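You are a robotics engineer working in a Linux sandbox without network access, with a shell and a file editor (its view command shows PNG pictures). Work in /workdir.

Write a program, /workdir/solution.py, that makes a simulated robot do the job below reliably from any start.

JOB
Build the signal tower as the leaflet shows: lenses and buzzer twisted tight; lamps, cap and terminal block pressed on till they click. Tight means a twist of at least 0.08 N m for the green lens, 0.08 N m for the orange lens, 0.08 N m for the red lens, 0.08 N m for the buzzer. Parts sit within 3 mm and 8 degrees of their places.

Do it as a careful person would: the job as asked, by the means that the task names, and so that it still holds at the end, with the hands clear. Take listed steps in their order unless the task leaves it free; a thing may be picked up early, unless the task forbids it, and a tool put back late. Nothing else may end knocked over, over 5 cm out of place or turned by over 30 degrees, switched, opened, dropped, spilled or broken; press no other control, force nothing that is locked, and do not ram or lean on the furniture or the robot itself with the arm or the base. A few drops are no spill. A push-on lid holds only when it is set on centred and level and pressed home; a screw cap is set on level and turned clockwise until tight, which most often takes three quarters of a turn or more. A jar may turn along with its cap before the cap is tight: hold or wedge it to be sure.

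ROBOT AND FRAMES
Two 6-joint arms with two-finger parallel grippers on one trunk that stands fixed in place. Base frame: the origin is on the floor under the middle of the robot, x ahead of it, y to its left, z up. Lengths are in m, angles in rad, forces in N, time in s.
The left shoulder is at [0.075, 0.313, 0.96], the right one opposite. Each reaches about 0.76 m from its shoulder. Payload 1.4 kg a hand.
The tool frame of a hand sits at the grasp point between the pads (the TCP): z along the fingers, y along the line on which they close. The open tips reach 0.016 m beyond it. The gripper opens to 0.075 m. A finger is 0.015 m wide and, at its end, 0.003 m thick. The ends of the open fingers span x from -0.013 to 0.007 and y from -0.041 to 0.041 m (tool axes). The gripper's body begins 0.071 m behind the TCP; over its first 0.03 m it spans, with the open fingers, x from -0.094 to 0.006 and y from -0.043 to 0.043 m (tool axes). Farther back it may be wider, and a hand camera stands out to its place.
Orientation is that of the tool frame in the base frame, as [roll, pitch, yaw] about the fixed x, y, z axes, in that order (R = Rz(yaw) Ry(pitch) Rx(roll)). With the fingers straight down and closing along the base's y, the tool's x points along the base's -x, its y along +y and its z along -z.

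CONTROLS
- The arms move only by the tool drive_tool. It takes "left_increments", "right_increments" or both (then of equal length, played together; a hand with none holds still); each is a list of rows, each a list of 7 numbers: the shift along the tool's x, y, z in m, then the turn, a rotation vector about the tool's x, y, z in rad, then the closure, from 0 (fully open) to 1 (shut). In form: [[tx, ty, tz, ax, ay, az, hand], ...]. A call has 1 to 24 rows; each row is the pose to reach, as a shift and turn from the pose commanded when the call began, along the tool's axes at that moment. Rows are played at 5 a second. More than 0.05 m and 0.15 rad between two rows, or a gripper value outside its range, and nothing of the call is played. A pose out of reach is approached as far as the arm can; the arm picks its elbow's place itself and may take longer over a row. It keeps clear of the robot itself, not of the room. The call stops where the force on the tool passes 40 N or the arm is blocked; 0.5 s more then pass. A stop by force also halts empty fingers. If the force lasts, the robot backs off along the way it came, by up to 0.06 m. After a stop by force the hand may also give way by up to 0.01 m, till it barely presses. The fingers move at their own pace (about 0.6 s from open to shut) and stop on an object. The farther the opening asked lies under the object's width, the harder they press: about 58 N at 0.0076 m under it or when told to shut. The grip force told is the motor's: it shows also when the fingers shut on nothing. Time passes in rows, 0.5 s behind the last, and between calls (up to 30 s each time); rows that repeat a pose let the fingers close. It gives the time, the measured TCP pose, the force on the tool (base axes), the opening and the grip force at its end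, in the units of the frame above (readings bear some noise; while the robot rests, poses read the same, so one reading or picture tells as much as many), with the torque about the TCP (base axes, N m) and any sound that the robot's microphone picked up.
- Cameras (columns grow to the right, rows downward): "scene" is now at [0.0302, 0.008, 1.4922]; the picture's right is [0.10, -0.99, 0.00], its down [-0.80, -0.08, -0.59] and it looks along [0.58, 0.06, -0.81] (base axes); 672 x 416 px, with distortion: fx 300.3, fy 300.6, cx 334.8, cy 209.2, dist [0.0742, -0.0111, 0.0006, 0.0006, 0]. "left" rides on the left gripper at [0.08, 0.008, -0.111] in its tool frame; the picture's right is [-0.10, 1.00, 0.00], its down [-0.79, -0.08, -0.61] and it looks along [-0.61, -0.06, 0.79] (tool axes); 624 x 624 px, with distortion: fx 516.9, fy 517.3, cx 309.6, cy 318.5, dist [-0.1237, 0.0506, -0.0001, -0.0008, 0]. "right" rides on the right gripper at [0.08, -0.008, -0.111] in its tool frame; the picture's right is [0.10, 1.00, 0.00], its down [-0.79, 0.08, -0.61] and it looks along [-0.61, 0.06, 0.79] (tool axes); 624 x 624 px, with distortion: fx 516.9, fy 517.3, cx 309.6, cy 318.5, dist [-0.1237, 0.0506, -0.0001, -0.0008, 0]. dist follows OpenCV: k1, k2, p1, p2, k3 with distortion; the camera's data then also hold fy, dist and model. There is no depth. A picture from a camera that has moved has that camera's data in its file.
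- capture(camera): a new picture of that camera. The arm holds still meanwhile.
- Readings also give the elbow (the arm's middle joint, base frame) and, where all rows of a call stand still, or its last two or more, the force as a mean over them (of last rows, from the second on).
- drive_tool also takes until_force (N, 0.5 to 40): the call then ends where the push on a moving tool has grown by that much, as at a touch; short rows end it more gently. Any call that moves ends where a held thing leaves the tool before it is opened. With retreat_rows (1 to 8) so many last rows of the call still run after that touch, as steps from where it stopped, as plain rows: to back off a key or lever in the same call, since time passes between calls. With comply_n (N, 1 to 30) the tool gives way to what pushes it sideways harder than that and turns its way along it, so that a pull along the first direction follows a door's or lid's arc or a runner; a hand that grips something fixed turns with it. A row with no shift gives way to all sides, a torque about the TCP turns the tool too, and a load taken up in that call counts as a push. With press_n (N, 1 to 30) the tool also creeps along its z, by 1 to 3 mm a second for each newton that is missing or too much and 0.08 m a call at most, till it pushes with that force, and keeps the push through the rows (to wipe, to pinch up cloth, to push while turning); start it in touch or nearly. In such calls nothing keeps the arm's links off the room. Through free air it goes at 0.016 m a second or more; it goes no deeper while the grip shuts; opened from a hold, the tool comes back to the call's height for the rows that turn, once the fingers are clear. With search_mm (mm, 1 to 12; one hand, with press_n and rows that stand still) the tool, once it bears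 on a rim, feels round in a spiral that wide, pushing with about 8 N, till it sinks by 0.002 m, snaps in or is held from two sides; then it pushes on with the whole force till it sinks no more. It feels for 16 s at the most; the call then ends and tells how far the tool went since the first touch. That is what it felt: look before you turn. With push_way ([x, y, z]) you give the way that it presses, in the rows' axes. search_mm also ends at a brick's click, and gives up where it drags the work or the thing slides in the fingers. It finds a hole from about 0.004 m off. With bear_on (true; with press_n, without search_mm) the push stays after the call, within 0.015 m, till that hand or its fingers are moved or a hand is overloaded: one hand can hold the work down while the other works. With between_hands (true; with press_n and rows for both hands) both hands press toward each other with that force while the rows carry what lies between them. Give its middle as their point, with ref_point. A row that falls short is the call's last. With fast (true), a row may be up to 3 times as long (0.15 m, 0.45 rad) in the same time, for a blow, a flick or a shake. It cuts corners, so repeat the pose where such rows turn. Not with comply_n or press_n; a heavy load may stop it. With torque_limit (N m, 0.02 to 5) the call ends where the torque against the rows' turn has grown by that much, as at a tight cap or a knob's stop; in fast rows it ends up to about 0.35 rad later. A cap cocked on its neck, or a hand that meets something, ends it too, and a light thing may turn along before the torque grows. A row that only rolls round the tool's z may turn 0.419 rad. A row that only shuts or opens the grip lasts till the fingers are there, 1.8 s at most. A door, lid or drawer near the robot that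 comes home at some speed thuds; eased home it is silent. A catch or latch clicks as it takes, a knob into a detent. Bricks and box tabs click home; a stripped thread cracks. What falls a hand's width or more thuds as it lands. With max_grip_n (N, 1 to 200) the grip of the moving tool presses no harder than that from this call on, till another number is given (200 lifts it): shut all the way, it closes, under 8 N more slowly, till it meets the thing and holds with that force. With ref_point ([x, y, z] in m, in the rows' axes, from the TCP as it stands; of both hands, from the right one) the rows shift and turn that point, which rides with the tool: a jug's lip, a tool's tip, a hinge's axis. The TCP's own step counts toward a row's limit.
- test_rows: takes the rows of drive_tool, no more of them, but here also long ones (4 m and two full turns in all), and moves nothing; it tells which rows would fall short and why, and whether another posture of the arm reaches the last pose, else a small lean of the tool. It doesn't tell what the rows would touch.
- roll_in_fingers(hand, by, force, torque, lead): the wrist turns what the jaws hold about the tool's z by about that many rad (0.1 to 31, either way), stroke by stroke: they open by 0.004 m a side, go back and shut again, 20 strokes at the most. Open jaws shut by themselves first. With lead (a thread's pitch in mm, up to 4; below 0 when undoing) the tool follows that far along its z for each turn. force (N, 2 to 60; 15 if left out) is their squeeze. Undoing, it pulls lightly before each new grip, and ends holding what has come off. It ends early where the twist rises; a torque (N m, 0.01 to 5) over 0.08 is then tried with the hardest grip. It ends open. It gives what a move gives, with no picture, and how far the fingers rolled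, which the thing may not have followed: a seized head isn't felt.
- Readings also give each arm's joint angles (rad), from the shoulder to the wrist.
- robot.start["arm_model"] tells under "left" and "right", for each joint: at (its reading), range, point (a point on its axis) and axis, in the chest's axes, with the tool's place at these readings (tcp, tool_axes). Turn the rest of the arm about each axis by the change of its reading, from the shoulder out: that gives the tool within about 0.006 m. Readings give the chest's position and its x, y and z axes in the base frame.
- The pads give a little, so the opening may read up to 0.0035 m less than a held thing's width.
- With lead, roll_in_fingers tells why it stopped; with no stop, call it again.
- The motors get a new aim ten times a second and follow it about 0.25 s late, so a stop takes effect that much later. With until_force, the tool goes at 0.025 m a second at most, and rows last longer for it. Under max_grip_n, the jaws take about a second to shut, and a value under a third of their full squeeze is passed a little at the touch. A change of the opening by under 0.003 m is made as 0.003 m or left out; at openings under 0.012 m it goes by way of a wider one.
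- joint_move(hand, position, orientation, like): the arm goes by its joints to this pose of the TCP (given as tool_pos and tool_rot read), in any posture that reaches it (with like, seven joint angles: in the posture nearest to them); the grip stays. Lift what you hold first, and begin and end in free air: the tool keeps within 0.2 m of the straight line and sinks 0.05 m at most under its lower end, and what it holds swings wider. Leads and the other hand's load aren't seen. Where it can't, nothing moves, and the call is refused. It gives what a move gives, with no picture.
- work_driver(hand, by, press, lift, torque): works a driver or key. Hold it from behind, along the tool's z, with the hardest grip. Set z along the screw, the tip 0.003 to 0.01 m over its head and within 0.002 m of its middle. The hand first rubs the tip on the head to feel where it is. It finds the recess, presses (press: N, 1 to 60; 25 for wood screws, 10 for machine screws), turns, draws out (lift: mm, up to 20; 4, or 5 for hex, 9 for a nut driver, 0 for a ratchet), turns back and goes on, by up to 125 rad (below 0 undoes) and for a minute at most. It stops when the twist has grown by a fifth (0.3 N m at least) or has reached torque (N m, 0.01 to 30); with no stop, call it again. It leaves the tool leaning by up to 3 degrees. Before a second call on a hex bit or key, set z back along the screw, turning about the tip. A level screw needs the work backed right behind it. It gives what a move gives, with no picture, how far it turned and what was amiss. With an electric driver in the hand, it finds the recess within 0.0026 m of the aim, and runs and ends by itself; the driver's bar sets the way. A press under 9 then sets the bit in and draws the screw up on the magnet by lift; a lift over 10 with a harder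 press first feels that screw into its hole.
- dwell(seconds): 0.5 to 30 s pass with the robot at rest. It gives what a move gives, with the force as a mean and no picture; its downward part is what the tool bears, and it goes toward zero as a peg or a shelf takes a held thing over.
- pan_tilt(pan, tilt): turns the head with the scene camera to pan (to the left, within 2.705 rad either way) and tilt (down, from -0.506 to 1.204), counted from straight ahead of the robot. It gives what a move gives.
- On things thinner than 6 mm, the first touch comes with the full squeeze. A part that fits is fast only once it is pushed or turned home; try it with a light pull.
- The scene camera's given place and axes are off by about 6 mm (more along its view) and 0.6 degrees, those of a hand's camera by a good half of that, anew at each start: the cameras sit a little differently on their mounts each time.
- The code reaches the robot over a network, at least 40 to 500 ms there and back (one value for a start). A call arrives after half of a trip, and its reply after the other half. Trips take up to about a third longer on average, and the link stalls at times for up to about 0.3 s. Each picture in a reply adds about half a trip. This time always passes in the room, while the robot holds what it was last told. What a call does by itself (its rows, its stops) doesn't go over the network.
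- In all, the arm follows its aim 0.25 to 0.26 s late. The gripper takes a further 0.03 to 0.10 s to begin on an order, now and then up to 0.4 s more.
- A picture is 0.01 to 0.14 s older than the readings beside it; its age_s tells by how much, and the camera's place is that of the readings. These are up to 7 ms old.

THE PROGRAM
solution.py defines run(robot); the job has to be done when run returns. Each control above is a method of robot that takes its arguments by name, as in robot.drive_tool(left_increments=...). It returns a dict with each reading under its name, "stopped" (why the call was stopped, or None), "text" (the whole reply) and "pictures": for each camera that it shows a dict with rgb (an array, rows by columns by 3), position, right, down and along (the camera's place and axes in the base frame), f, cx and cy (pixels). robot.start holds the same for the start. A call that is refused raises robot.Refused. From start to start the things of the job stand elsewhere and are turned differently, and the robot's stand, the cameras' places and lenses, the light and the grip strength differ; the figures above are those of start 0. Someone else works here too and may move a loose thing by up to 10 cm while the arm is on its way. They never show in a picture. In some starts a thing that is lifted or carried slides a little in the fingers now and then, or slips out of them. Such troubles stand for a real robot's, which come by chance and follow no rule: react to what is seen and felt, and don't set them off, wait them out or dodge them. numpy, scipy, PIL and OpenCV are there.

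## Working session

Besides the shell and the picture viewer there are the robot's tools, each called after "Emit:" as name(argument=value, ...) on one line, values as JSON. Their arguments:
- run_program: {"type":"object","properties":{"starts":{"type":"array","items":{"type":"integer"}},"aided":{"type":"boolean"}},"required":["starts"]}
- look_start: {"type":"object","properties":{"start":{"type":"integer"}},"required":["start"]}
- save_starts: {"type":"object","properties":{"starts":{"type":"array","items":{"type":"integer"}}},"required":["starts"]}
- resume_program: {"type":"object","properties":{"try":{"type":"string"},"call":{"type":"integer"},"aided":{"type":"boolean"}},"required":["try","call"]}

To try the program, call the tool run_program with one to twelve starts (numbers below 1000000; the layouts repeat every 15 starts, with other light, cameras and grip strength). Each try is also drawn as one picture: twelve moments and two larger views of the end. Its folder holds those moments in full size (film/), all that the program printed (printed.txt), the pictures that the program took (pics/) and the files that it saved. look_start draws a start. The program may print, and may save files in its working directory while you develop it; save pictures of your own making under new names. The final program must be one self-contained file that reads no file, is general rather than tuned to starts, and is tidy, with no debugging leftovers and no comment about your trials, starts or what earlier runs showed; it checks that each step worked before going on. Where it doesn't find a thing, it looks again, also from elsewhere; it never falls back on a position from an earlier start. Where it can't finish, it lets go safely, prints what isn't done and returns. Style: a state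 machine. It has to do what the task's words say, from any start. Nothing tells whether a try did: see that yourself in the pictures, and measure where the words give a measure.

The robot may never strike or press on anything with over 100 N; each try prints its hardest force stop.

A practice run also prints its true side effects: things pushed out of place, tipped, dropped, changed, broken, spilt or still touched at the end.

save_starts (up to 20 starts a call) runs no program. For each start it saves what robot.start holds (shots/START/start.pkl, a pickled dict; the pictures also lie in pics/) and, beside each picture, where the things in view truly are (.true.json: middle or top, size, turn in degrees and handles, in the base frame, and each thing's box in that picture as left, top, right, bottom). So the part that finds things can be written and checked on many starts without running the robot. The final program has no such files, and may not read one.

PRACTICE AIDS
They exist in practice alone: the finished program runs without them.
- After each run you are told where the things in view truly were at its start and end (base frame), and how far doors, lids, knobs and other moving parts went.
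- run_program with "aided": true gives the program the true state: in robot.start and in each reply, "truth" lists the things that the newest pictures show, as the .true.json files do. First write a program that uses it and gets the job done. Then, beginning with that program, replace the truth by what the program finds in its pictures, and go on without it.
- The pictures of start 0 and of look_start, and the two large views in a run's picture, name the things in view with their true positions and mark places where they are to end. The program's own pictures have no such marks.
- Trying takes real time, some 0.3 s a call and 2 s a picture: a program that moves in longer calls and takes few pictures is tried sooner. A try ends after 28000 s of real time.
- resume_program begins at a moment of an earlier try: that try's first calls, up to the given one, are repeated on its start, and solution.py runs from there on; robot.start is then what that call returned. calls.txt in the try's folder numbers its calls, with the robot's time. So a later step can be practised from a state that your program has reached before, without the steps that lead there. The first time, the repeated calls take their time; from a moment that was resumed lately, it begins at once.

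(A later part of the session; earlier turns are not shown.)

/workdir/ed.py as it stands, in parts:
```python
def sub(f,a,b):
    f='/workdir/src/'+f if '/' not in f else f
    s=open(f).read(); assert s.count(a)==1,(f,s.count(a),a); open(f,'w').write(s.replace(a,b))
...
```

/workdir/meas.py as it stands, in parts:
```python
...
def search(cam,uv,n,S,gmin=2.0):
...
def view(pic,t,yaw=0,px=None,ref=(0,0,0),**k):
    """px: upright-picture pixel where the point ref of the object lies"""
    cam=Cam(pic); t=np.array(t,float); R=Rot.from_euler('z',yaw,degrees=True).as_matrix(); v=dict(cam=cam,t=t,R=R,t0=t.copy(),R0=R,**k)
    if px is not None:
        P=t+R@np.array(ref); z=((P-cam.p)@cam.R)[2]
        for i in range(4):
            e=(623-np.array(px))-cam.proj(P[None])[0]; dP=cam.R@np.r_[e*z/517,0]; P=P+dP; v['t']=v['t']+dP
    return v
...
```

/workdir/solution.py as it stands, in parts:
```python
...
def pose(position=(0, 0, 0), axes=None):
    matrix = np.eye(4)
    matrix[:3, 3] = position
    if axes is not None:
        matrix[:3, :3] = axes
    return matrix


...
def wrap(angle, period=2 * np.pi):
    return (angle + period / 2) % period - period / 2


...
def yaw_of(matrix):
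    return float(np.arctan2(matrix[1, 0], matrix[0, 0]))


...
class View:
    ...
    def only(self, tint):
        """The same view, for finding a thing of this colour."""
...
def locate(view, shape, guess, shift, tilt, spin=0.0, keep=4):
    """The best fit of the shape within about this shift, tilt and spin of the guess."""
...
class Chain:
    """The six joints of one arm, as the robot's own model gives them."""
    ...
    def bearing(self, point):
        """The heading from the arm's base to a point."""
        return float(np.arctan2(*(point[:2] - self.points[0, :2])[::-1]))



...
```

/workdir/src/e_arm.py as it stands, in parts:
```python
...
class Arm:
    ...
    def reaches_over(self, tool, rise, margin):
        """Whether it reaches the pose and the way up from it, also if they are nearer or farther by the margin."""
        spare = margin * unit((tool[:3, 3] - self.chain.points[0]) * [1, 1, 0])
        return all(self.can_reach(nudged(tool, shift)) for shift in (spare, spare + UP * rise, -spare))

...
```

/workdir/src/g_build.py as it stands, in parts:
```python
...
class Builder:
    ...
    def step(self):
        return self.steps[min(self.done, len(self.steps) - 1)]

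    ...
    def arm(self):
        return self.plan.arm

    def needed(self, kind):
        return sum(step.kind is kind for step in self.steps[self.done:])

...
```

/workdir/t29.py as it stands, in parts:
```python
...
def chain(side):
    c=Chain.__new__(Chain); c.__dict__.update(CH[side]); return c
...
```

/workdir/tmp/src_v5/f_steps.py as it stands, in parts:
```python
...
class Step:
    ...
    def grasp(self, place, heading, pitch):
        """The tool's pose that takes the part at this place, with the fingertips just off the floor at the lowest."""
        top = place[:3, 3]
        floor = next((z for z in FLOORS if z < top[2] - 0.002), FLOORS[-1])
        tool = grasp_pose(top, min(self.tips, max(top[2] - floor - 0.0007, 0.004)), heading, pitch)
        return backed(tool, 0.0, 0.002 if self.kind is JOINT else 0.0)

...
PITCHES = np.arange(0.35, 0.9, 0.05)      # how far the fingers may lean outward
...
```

```bash
cd /workdir && cat src/c_survey.py src/d_chain.py devrun.py lg.sh; ls runs | tail -5
```

```text
# ---------------------------------------------------------------- the parts, and the survey from the head

BOARD_TOP = 0.76
FLOORS = np.array([BOARD_TOP, 0.7515, 0.74])      # the boards, the foot's plate, the bench


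@dataclass(frozen=True, eq=False)
class Kind:
    name: str
    shape: Shape
    top: float         # height of its top where it waits
    spots: tuple       # circles inside it, as (tint, radius, depth) in millimetres
    width: float       # across the fingers
    height: float
    round: bool = True

    @property
    def colour(self):
        """The tint that tells it from its background close up, if one does."""
        return {"line": "black", "pale": None, "plain": None}.get(self.spots[0][0], self.spots[0][0])

    def level_near(self, top, doubt):
        """The likeliest height at which its top has come to rest."""
        if abs(top - self.top) < 0.0045 + doubt:
            return self.top
        return min(FLOORS + self.height, key=lambda level: abs(level - top))


COLOURS = ("green", "orange", "red")
FOOT = Kind("foot", POST, 0.791, (("pale", 10, 0), ("dark", 24, 30)), 0.056, 0.039)
SOCKET = Kind("header", HEADER, 0.7625, (("green", 5, 2), ("green", 7, 8)), 0.036, 0.011, False)
TERMINAL = Kind("terminal block", BLOCK, 0.778, (("green", 5, 2), ("green", 6, 14)), 0.034, 0.026, False)
JOINT = Kind("joint ring", RING, 0.772, (("line", 26, 2),), 0.056, 0.005)
SOUNDER = Kind("buzzer", BUZZER, 0.792, (("plain", 18, 0), ("grey", 20, 30)), 0.056, 0.032)
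LID = Kind("cap", CAP, 0.774, (("pale", 10, 0), ("pale", 22, 2)), 0.056, 0.014)
LAMPS = {c: Kind(c + " lamp", LAMP, 0.797, ((c, 9, 2), (c, 9, 32)), 0.026, 0.037) for c in COLOURS}
LENSES = {c: Kind(c + " lens", LENS, 0.803, ((c, 20, 2), (c, 24, 38)), 0.056, 0.043) for c in COLOURS}


class Survey:
    """Finds the parts in a picture from the head, by their colours and then their outlines."""
    ZOOM = 3
    STEP = 0.005
    GRID = np.stack(np.meshgrid(np.arange(0.24, 0.77, STEP), np.arange(-0.56, 0.72, STEP), [0.0],
                                indexing="ij"), -1)[:, :, 0]

    def __init__(self, picture, misses):
        self.misses = misses      # (name, position) where a closer look didn't find the thing
        rgb = cv2.resize(np.asarray(picture["rgb"]), None, fx=self.ZOOM, fy=self.ZOOM, interpolation=cv2.INTER_CUBIC)
        self.view = View({**picture, "rgb": rgb})
        self.view.focal *= self.ZOOM
        self.view.centre = (self.view.centre + 0.5) * self.ZOOM - 0.5
        table = self.view.sample(self.view.project(self.GRID[15:-15, 40:-40] + UP * 0.75)).reshape(-1, 3)
        strength = np.ptp(table, axis=1) / (table.max(1) + 1)
        colours = self.view.image / np.median(table[strength <= np.median(strength)], axis=0)
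        self.tints = {name: values.astype(np.float32) for name, values in tints(colours).items()}
        light = colours[..., 0]
        around = cv2.morphologyEx(light, cv2.MORPH_CLOSE, np.ones((6 * self.ZOOM + 1,) * 2, np.uint8))
        self.tints["line"] = ramp(light / (around + 0.02), 0.9, 0.5)

    def share(self, tint, radius, height):
        """For each grid point: how much of a level circle round it shows the tint."""
        layer = self.view.sample(self.view.project(self.GRID + UP * height), self.tints[tint])
        circle = ramp(np.abs(np.hypot(*np.mgrid[-11:12, -11:12]) - radius / self.STEP), 1.0, 0.0)
        return cv2.filter2D(layer, -1, circle / circle.sum())

    def spot(self, kind, allowed, on_board=True):
        """Likely places of the kind among the allowed grid points, as (merit, pose), best first."""
        likeness = allowed * np.prod([self.share(tint, radius * MM, kind.top - depth * MM)
                                      for tint, radius, depth in kind.spots], axis=0).clip(0) ** (1 / len(kind.spots))
        if on_board:
            likeness *= 0.4 + 0.6 * ramp(self.share("wood", 0.045, BOARD_TOP), 0.05, 0.3)
        left, found = likeness.copy(), []
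        while left.max() > 0.12 and len(found) < 60:
            point = self.GRID.reshape(-1, 3)[left.argmax()]
            left[self.distance_to(point) < 0.02] = 0
            score, place = 0.4, pose(point + UP * kind.top)
            if kind.width > 0.05:
                _, place = max(sweep(self.view, kind.shape, place, 4, np.zeros(5), [4, 0, 0, 0, 0]),
                               key=lambda item: item[0], default=(0.0, place))
                score = refine(self.view, kind.shape, place, place, [0.004] * 3 + [0.01] * 3, (4, 2, 1.5)).merit
                ray = place[:3, 3] - self.view.eye
                place[:3, 3] = self.view.eye + ray * (kind.top - self.view.eye[2]) / ray[2]
            found.append((score * likeness.flat[self.distance_to(place[:3, 3]).argmin()], place))
        chosen = []
        for merit, place in sorted(found, key=lambda item: -item[0] * self.credit(kind, item[1])):
            if merit > 0.03 and all(np.linalg.norm((place - other)[:2, 3]) > 0.035 for _, other in chosen):
                chosen.append((merit, place))
        return chosen

    def credit(self, kind, place):
        return 0.25 ** sum(name == kind.name and np.linalg.norm(position[:2] - place[:2, 3]) < 0.03
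                           for name, position in self.misses)

    def rule_out(self, shape, place):
        """Wipes a thing that is accounted for from the picture."""
        points = shape.edges(carry(inverse(place), self.view.eye), 3 * MM)[0]
        hull = cv2.convexHull(self.view.project(carry(place, points)).astype(np.int32))
        for values in self.tints.values():
            cv2.fillPoly(values, [hull], 0)
            cv2.polylines(values, [hull], True, 0, 3 * self.ZOOM)

    def distance_to(self, point):
        return np.linalg.norm(self.GRID[..., :2] - point[:2], axis=-1)

# ---------------------------------------------------------------- the arms

class Chain:
    """The six joints of one arm, as the robot's own model gives them."""
    MIDDLE = np.array([0.0, 0.7, 1.5, 0.94, 1.57, 0.0])      # ahead, with the fingers straight down

    def __init__(self, start, side):
        model = start["arm_model"][side]
        chest = pose(start["chest position"], np.transpose(start["chest axes"]))
        self.joints = joints = [i for i, (low, high) in enumerate(model["range"]) if high > low]
        self.rest = np.array(model["at"])[joints]
        self.low, self.high = np.array(model["range"])[joints].T
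        self.points = carry(chest, np.array(model["point"])[joints])
        self.axes = unit(np.array(model["axis"])[joints] @ chest[:3, :3].T)
        self.tool = chest @ pose(model["tcp"], Rotation.from_matrix(np.transpose(model["tool_axes"])).as_matrix())

    def frames(self, angles):
        """The tool's pose, and how fast each joint shifts and turns it."""
        moved, points, axes = np.eye(4), [], []
        for point, axis, angle in zip(self.points, self.axes, angles - self.rest):
            points.append(carry(moved, point))
            axes.append(moved[:3, :3] @ axis)
            swing = turn(axis * angle)
            moved = moved @ pose(point - swing @ point, swing)
        tool = moved @ self.tool
        return tool, np.hstack([np.cross(axes, tool[:3, 3] - points), axes]).T

    def place(self, angles):
        return self.frames(angles)[0]

    def solve(self, goal, near=None):
        """The joint angles for a pose, or None where it is out of reach."""
        angles = self.MIDDLE if near is None else near
        for _ in range(25):
            tool, rates = self.frames(angles)
            miss = difference(goal, tool)
            if np.abs(miss).max() < 1e-6:
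                return angles
            step = rates.T @ np.linalg.solve(rates @ rates.T + 1e-6 * np.eye(6), miss)
            angles = np.clip(angles + step * min(1.0, 0.5 / np.abs(step).max()), self.low, self.high)
        return None

    def bearing(self, point):
        """The heading from the arm's base to a point."""
        return float(np.arctan2(*(point[:2] - self.points[0, :2])[::-1]))


# ================= dev only
import pickle, time, traceback, os
LOGF=open('dev.txt','w'); FITS=[]; CNT=dict(pic=0,call=0); B=None
def fmt(x):
    if isinstance(x,np.ndarray) and x.shape==(6,): return '[%.1f %.1f %.1f|%.1f %.1f %.1f]'%(*(x[:3]*1e3),*np.degrees(x[3:]))
    if isinstance(x,np.ndarray): return '['+' '.join('%.1f'%v for v in x.ravel()*1e3)+']'
    if isinstance(x,float): return '%.3g'%x
    return str(x)
def note(*a): print(*map(fmt,a),file=LOGF,flush=True)
def keep(view,shape,guess,f,args,who,t):
    FITS.append(dict(n=len(FITS),pic=CNT['pic'],who=who,cam=view.place,side=CNT.get('side'),shape=vars(shape),covers=[(vars(s),p.copy()) for s,p in view.covers],guess=guess.copy(),place=f.place,args=args,support=f.support,score=f.score,step=B.done))
    note('  fit',len(FITS)-1,who,difference(f.place,guess),'sup %.2f sc %.2f n %d %.1fs'%(f.support,f.score,f.count,time.process_time()-t)); return f
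_locate=locate
def locate(view,shape,guess,shift,tilt,spin=0.0,**k):
    t=time.process_time(); return keep(view,shape,guess,_locate(view,shape,guess,shift,tilt,spin,**k),(shift,tilt,spin),traceback.extract_stack(limit=2)[0].name,t)
_refine=refine
def refine(view,shape,place,guess,*a,**k):
    t=time.process_time(); f=_refine(view,shape,place,guess,*a,**k); who=traceback.extract_stack(limit=2)[0].name
    return keep(view,shape,guess,f,None,who,t) if who in('check',) else f
SKIP=('stops so far','left_','right_','chest','head','time','left joints','right joints')
class Wrap:
    def __init__(s,r): s.r=r; s.start=r.start; s.Refused=r.Refused; s.last=None
    def __getattr__(s,name):
        def call(**k):
            CNT['call']+=1; r=getattr(s.r,name)(**k)
            if name=='capture':
                CNT['pic']+=1; CNT['side']=k['camera']; s.truth=r.get('truth')
                if k['camera']=='scene': note('  scene pic',CNT['pic'])
            else:
                s.last=r; extra=[l[:90] for l in r['text'].split('\n') if not l.startswith(SKIP)]
                if extra: note('  !!',CNT['call'],name,extra,*([] if not B.plan else ['tool',B.arm.tool[:3,3],'w',r[B.arm.side+'_grip_width']]))
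            return r
        return call
def wrap_state(name):
    f=getattr(Builder,name)
    def g(self):
        note('##',name,self.done,self.step.kind.name,'call',CNT['call'],'foot',self.foot[:2,3])
        try: r=f(self)
        except Exception as e: note('  XX',name,self.done,self.step.kind.name,repr(e)[:130]); raise
        if name in('choose','approach') and self.plan: note('  plan',self.arm.side,self.plan.pitch,self.plan.take,self.plan.put,'part',self.part[:3,3],yaw_of(self.part))
        if name in('take','line_up','seat','press','back_off') and self.held is not None: state(self,name)
        return r
    setattr(Builder,name,g)
_settle=Arm.settle
def settle(self,goal,*a,**k):
    c=CNT['call']; _settle(self,goal,*a,**k); note('  settle',CNT['call']-c,difference(self.tool,goal),'trim',self.trim)
Arm.settle=settle
_learn=Arm.learn
def learn(self,place,height,*a):
    e=self.errors[:16].copy(); r=_learn(self,place,height,*a)
    if (e==self.errors[:16]).all(): note('  REJECT',self.side,'dz',(place[2,3]-height)*1e3,'tilt',np.degrees(tilt_between(place[:3,2],UP)))
    return r
Arm.learn=learn
JL=[]
_rows=Arm.play_rows
def play_rows(self,commands,**k):
    a0=self.aim.copy(); m0=self.motors.copy()
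    try: _rows(self,commands,**k)
    finally:
        st=[f.name for f in traceback.extract_stack()]
        JL.append(dict(side=self.side,call=CNT['call'],a0=a0,m0=m0,cmd=np.array(commands),m1=self.motors.copy(),st=st[-8:-1],F=B.robot.last[self.side+'_wrist_force'],w=self.opening,g=self.squeeze,step=B.done,held=B.held is not None))
Arm.play_rows=play_rows
_push=Arm.push
def push(self,goal,force):
    r=_push(self,goal,force); state(B,'push %d %s'%(force,r)); return r
Arm.push=push
_relax=Arm.relax
def relax(self):
    if traceback.extract_stack(limit=2)[0].name=='twist': state(B,'stroke')
    _relax(self)
Arm.relax=relax
def state(b,tag):
    a=b.arm; r=b.robot.last; s=a.side
    d=difference(a.tool@b.held,b.tool_for(0)@b.held)
    note('   ',tag,d,'F',r[s+'_wrist_force'],'Tz',r[s+'_ft_torque'][2],'w',r[s+'_grip_width'],r[s+'_grip_force'])
def run(robot):
    global B
    for n in STATES:
        if hasattr(Builder,n): wrap_state(n)
    b=B=Builder(Wrap(robot))
    try: PREP(b); b.run()
    finally:
        for a in b.arms: note(a.side,'off',np.degrees(a.errors[:6]).round(1).tolist(),'gain',(a.errors[6:12]*100).round(1).tolist(),'play',a.errors[12])
        note('END done',b.done); pickle.dump(FITS,open('fits.pkl','wb')); pickle.dump((JL,{a.side:vars(a.chain) for a in b.arms}),open('joints.pkl','wb'))
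STATES='start survey calibrate choose approach take bring line_up seat press back_off put_back tamp regrip twist release check recover give_up draw_back'.split()
def PREP(b): pass

_slide=Arm.slide
def slide(self,goal,floor):
    c=CNT['call']; r=_slide(self,goal,floor); h=turn(UP*B.plan.put); d=difference(self.tool@B.held,B.tool_for(0)@B.held)
    note('    slide',r,CNT['call']-c,h.T@d[:3]); return r
Arm.slide=slide
#!/bin/bash
# lg.sh run [extra exclude]
grep -v "\['stops so far: [0-9]*'\]" runs/$1*/dev.txt | grep -v "^  settle\|^  plan${2:+\\|$2}" | cut -c1-170
028_start82
028_start83
029_start73
029_start74
029_start77
```

```bash
cd /workdir && for r in 028_start73 028_start74 029_start73 029_start74; do echo == $r; ./lg.sh $r | awk '/## choose 1/{exit} /## seat 0|## press 0|slide|push|back_off|line_up \[|seat \[/{print}' | cut -c1-150; done
```

```text
== 028_start73
    line_up [-0.3 -0.3 10.5|-0.3 0.0 -0.4] F [-2.9, -1.7, -0.1] Tz -0.01 w 0.0131 56.7
## seat 0 terminal block call 58 foot [571.1 36.4]
    slide True 4 [-0.9 -0.3 6.2]
    slide False 2 [-3.6 1.0 5.5]
    slide False 0 [-3.6 1.0 5.5]
    seat [-3.5 -1.3 5.5|0.2 -0.1 0.3] F [1.3, 0.1, -0.2] Tz 0.03 w 0.0131 57.2
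## press 0 terminal block call 66 foot [571.1 36.4]
    push 19 False [2.5 1.0 8.6|0.1 -0.4 -0.1] F [5.3, 3.4, -1.2] Tz -0.01 w 0.0131 57.1
## back_off 0 terminal block call 67 foot [571.1 36.4]
    back_off [-1.4 -0.6 9.3|-0.7 0.1 -0.0] F [2.8, 1.2, -0.9] Tz 0 w 0.0131 56.8
    line_up [0.0 0.6 12.4|-0.0 0.5 0.0] F [-2.3, -1.3, 0.2] Tz 0.01 w 0.0131 57.2
## seat 0 terminal block call 82 foot [571.1 36.3]
    slide False 3 [-2.6 0.2 3.9]
    slide False 0 [-2.6 0.2 3.9]
    slide False 0 [-2.6 0.2 3.9]
    seat [-2.3 -1.3 3.9|-0.7 1.3 -0.4] F [-9.1, -6.1, 4.8] Tz 0.02 w 0.0131 57.1
## press 0 terminal block call 87 foot [571.1 36.3]
    push 24 True [-3.2 -1.0 0.7|-0.0 0.8 -0.3] F [-8.6, -5.0, -0.5] Tz -0.01 w 0.0131 57
== 028_start74
    line_up [0.3 0.1 11.2|-0.1 0.2 -0.2] F [0.9, 0.0, -0.6] Tz -0.02 w 0.0129 55.1
## seat 0 terminal block call 65 foot [491.1 161.8]
    slide False 4 [-2.9 -0.2 6.4]
    slide False 0 [-2.9 -0.2 6.4]
    seat [-2.8 0.8 6.4|-0.1 -0.8 -0.1] F [2.9, -0.6, 0.0] Tz -0.01 w 0.0129 54.8
## press 0 terminal block call 71 foot [491.1 161.8]
    push 19 True [-1.2 0.5 1.1|0.3 0.3 -0.1] F [0.1, 0.4, -0.6] Tz -0.03 w 0.0129 54.9
## back_off 0 terminal block call 81 foot [491.1 161.8]
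    back_off [-0.5 0.5 12.9|0.6 1.6 -0.2] F [-5.0, 2.2, 0.4] Tz -0.03 w 0.0129 55
    line_up [0.5 -0.3 10.4|0.1 -0.6 -0.3] F [-0.2, 0.6, 0.1] Tz -0.01 w 0.0129 55.4
## seat 0 terminal block call 91 foot [491.0 161.5]
    seat [-1.4 1.1 1.8|-0.2 -0.0 -0.2] F [0.3, -0.4, 4.4] Tz 0.05 w 0.0129 54.8
## press 0 terminal block call 93 foot [491.0 161.5]
    push 29 True [-0.8 1.2 1.0|-0.1 0.2 0.1] F [0.9, 0.2, -0.2] Tz -0.01 w 0.0129 54.8
== 029_start73
    line_up [0.3 0.0 10.2|0.0 0.1 -0.1] F [0.4, -0.7, 0.6] Tz 0.01 w 0.0129 57.1
## seat 0 terminal block call 54 foot [572.3 33.5]
    slide True 3 [-0.3 0.1 6.4]
    slide False 3 [-3.7 -0.6 5.0]
    slide False 0 [-3.7 -0.6 5.0]
    seat [-2.6 -2.7 5.0|0.2 -0.7 -0.2] F [2.3, 1.3, 2.2] Tz 0.04 w 0.0129 56.8
## press 0 terminal block call 62 foot [572.3 33.5]
    push 19 False [-1.4 -1.6 6.4|-0.2 0.1 -0.1] F [-3.8, -3.3, 2.2] Tz -0.03 w 0.0129 57.2
## back_off 0 terminal block call 63 foot [572.3 33.5]
    back_off [-2.2 -0.3 10.6|-0.4 0.4 0.0] F [3.4, 2.1, 0.1] Tz -0.03 w 0.0129 56.8
    line_up [-0.5 0.0 10.1|0.0 0.0 -0.1] F [-1.7, -1.9, -0.4] Tz 0.02 w 0.0129 56.8
## seat 0 terminal block call 76 foot [572.3 33.1]
    slide True 3 [-0.5 1.0 6.4]
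    slide False 3 [-3.0 1.0 5.1]
    slide False 0 [-3.0 1.0 5.1]
    seat [-3.0 -1.1 5.1|0.4 -0.6 0.1] F [3.1, 1.5, 0.7] Tz -0.08 w 0.0129 57.3
## press 0 terminal block call 84 foot [572.3 33.1]
    push 24 False [-1.7 -0.6 6.7|-0.2 0.3 0.1] F [-5.3, -2.1, 1.4] Tz -0.02 w 0.0129 56.4
## back_off 0 terminal block call 85 foot [572.3 33.1]
    back_off [-1.9 -0.8 10.8|-0.5 0.5 -0.0] F [0.7, 0.4, -1.8] Tz -0.03 w 0.0129 56.8
    line_up [-0.0 -0.0 12.0|0.3 0.3 -0.2] F [1.0, -0.4, -0.6] Tz 0.01 w 0.0129 57.2
## seat 0 terminal block call 94 foot [572.5 33.3]
    slide True 5 [-0.5 0.8 5.5]
    slide False 8 [-2.7 -2.5 5.1]
    slide False 9 [-2.1 2.8 5.0]
    seat [-3.4 1.0 5.0|-1.4 -0.0 -1.4] F [-2.6, -3.5, 3.7] Tz 0.06 w 0.0129 57.4
## press 0 terminal block call 118 foot [572.5 33.3]
    push 29 True [-3.9 1.6 -0.8|0.5 0.1 -0.5] F [-10.6, -7.3, 8.5] Tz -0.03 w 0.0129 57.2
== 029_start74
    line_up [0.6 0.3 11.0|0.0 0.1 0.4] F [-0.6, 0.8, 0.3] Tz -0.03 w 0.0129 55.1
## seat 0 terminal block call 50 foot [492.0 159.1]
    seat [-1.6 0.2 2.1|0.4 0.2 0.0] F [-5.4, 1.7, 2.7] Tz -0.05 w 0.0129 54.7
## press 0 terminal block call 52 foot [492.0 159.1]
    push 19 True [-1.0 -0.1 1.4|0.3 -0.0 -0.1] F [2.3, -0.1, 1.0] Tz -0.08 w 0.0129 55.3
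```

```bash
cd /workdir && (python3 -m pyflakes solution.py 2>&1 | head); python3 - <<'E'
import re,ast,collections
s=open('solution.py').read()
t=ast.parse(s)
names=set()
for n in ast.walk(t):
    if isinstance(n,(ast.FunctionDef,ast.ClassDef)): names.add(n.name)
    elif isinstance(n,ast.Name) and isinstance(n.ctx,ast.Store): names.add(n.id)
    elif isinstance(n,ast.Attribute) and isinstance(n.ctx,ast.Store): names.add(n.attr)
    elif isinstance(n,ast.alias): names.add(n.asname or n.name)
    elif isinstance(n,ast.arg): names.add(n.arg)
for n in sorted(names):
    c=len(re.findall(r'\b'+re.escape(n)+r'\b',s))
    if c<2: print('once',n)
print(max(map(len,s.splitlines())), len(s.splitlines()), sum(len(l)>120 for l in s.splitlines()))
print([i for i,l in enumerate(s.splitlines()) if re.search(r'open\(|pickle|truth|start \d|trial|debug',l)])
E
grep -n -B3 -A1 '^# -------' solution.py | head -80
```

```text
python3.13: No module named pyflakes
once __add__
125 1587 6
[]
14-UP = np.array([0.0, 0.0, 1.0])
15-
16-
17:# ---------------------------------------------------------------- poses (4 x 4 matrices)
18-
--
77-
78-
79-
80:# ---------------------------------------------------------------- shapes of the parts
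81-
--
220-    return shape
221-
222-
223:# ---------------------------------------------------------------- fitting shapes to pictures
224-
--
481-
482-
483-
484:# ---------------------------------------------------------------- the parts, and the survey from the head
485-
--
587-        return np.linalg.norm(self.GRID[..., :2] - point[:2], axis=-1)
588-
589-
590:# ---------------------------------------------------------------- the arms
591-
--
911-
912-
913-
914:# ---------------------------------------------------------------- the leaflet
915-
--
1014-
1015-
1016-
1017:# ---------------------------------------------------------------- the job
1018-
```

```bash
cd /workdir && cat mk.py ed.py && awk 'length>120{print FILENAME":"FNR": "$0}' src/*.py
```

```text
import sys,glob
# mk.py file... : solution.py = src + given dev files
open('solution.py','w').write('\n'.join(open(f).read() for f in sorted(glob.glob('src/*.py'))+sys.argv[1:]))
def sub(f,a,b):
    f='/workdir/src/'+f if '/' not in f else f
    s=open(f).read(); assert s.count(a)==1,(f,s.count(a),a); open(f,'w').write(s.replace(a,b))
def between(f,a,b,new):
    f='/workdir/src/'+f if '/' not in f else f
    s=open(f).read(); i=s.index(a); j=s.index(b,i+1) if b else len(s); open(f,'w').write(s[:i]+new+s[j:])
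src/e_arm.py:41:         self.read_pose = pose(reply[side + "_tool_pos"], Rotation.from_euler("xyz", reply[side + "_tool_rot"]).as_matrix())
src/e_arm.py:63:         return (links - self.errors[self.OFFSETS] + self.errors[self.GAINS] * Chain.MIDDLE) / (1 + self.errors[self.GAINS])
src/f_steps.py:74:     return [bearing + swing for swing in sorted((wrap(yaw_of(place) + angle - bearing, np.pi) for angle in angles), key=abs)]
src/g_build.py:171:             return arm.reaches_over(step.grasp(pose(top), arm.chain.bearing(top), PITCHES[-1]), step.clears + 0.015, 0.015)
src/g_build.py:303:         places = sorted(self.waiting[kind][:self.needed(kind)], key=lambda place: np.linalg.norm((place - self.foot)[:2, 3]))
src/g_build.py:489:             fit = locate(view.only(step.kind.colour), step.kind.shape, home, 0.008, 0.05, 0.0 if step.kind.round else 0.05)
```

```bash
cd /workdir && cp -r src tmp/src_v6 && cat > tmp/e90.py <<'E'
from ed import sub
sub('e_arm.py','''        self.read_pose = pose(reply[side + "_tool_pos"], Rotation.from_euler("xyz", reply[side + "_tool_rot"]).as_matrix())
''','''        axes = Rotation.from_euler("xyz", reply[side + "_tool_rot"]).as_matrix()
        self.read_pose = pose(reply[side + "_tool_pos"], axes)
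''')
sub('e_arm.py','''        return (links - self.errors[self.OFFSETS] + self.errors[self.GAINS] * Chain.MIDDLE) / (1 + self.errors[self.GAINS])
''','''        gains = self.errors[self.GAINS]
        return (links - self.errors[self.OFFSETS] + gains * Chain.MIDDLE) / (1 + gains)
''')
sub('f_steps.py','''    return [bearing + swing for swing in sorted((wrap(yaw_of(place) + angle - bearing, np.pi) for angle in angles), key=abs)]
''','''    swings = [wrap(yaw_of(place) + angle - bearing, np.pi) for angle in angles]
    return [bearing + swing for swing in sorted(swings, key=abs)]
''')
sub('g_build.py','''            return arm.reaches_over(step.grasp(pose(top), arm.chain.bearing(top), PITCHES[-1]), step.clears + 0.015, 0.015)
''','''            tool = step.grasp(pose(top), arm.chain.bearing(top), PITCHES[-1])
            return arm.reaches_over(tool, step.clears + 0.015, 0.015)
''')
sub('g_build.py','''        places = sorted(self.waiting[kind][:self.needed(kind)], key=lambda place: np.linalg.norm((place - self.foot)[:2, 3]))
''','''        places = sorted(self.waiting[kind][:self.needed(kind)],
                        key=lambda place: np.linalg.norm((place - self.foot)[:2, 3]))
''')
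sub('g_build.py','''            fit = locate(view.only(step.kind.colour), step.kind.shape, home, 0.008, 0.05, 0.0 if step.kind.round else 0.05)
''','''            spin = 0.0 if step.kind.round else 0.05
            fit = locate(view.only(step.kind.colour), step.kind.shape, home, 0.008, 0.05, spin)
''')
E
PYTHONPATH=. python3 tmp/e90.py && cat > mk.py <<'E'
import sys,glob
# mk.py file... : solution.py = src + given dev files
open('solution.py','w').write('\n\n\n'.join(open(f).read().strip('\n') for f in sorted(glob.glob('src/*.py'))+sys.argv[1:])+'\n')
E
python3 mk.py && python3 -c "import solution" && awk 'length>120' solution.py | wc -l; wc -l solution.py; cp solution.py tmp/final_a.py
```

```text
0
1588 solution.py
```

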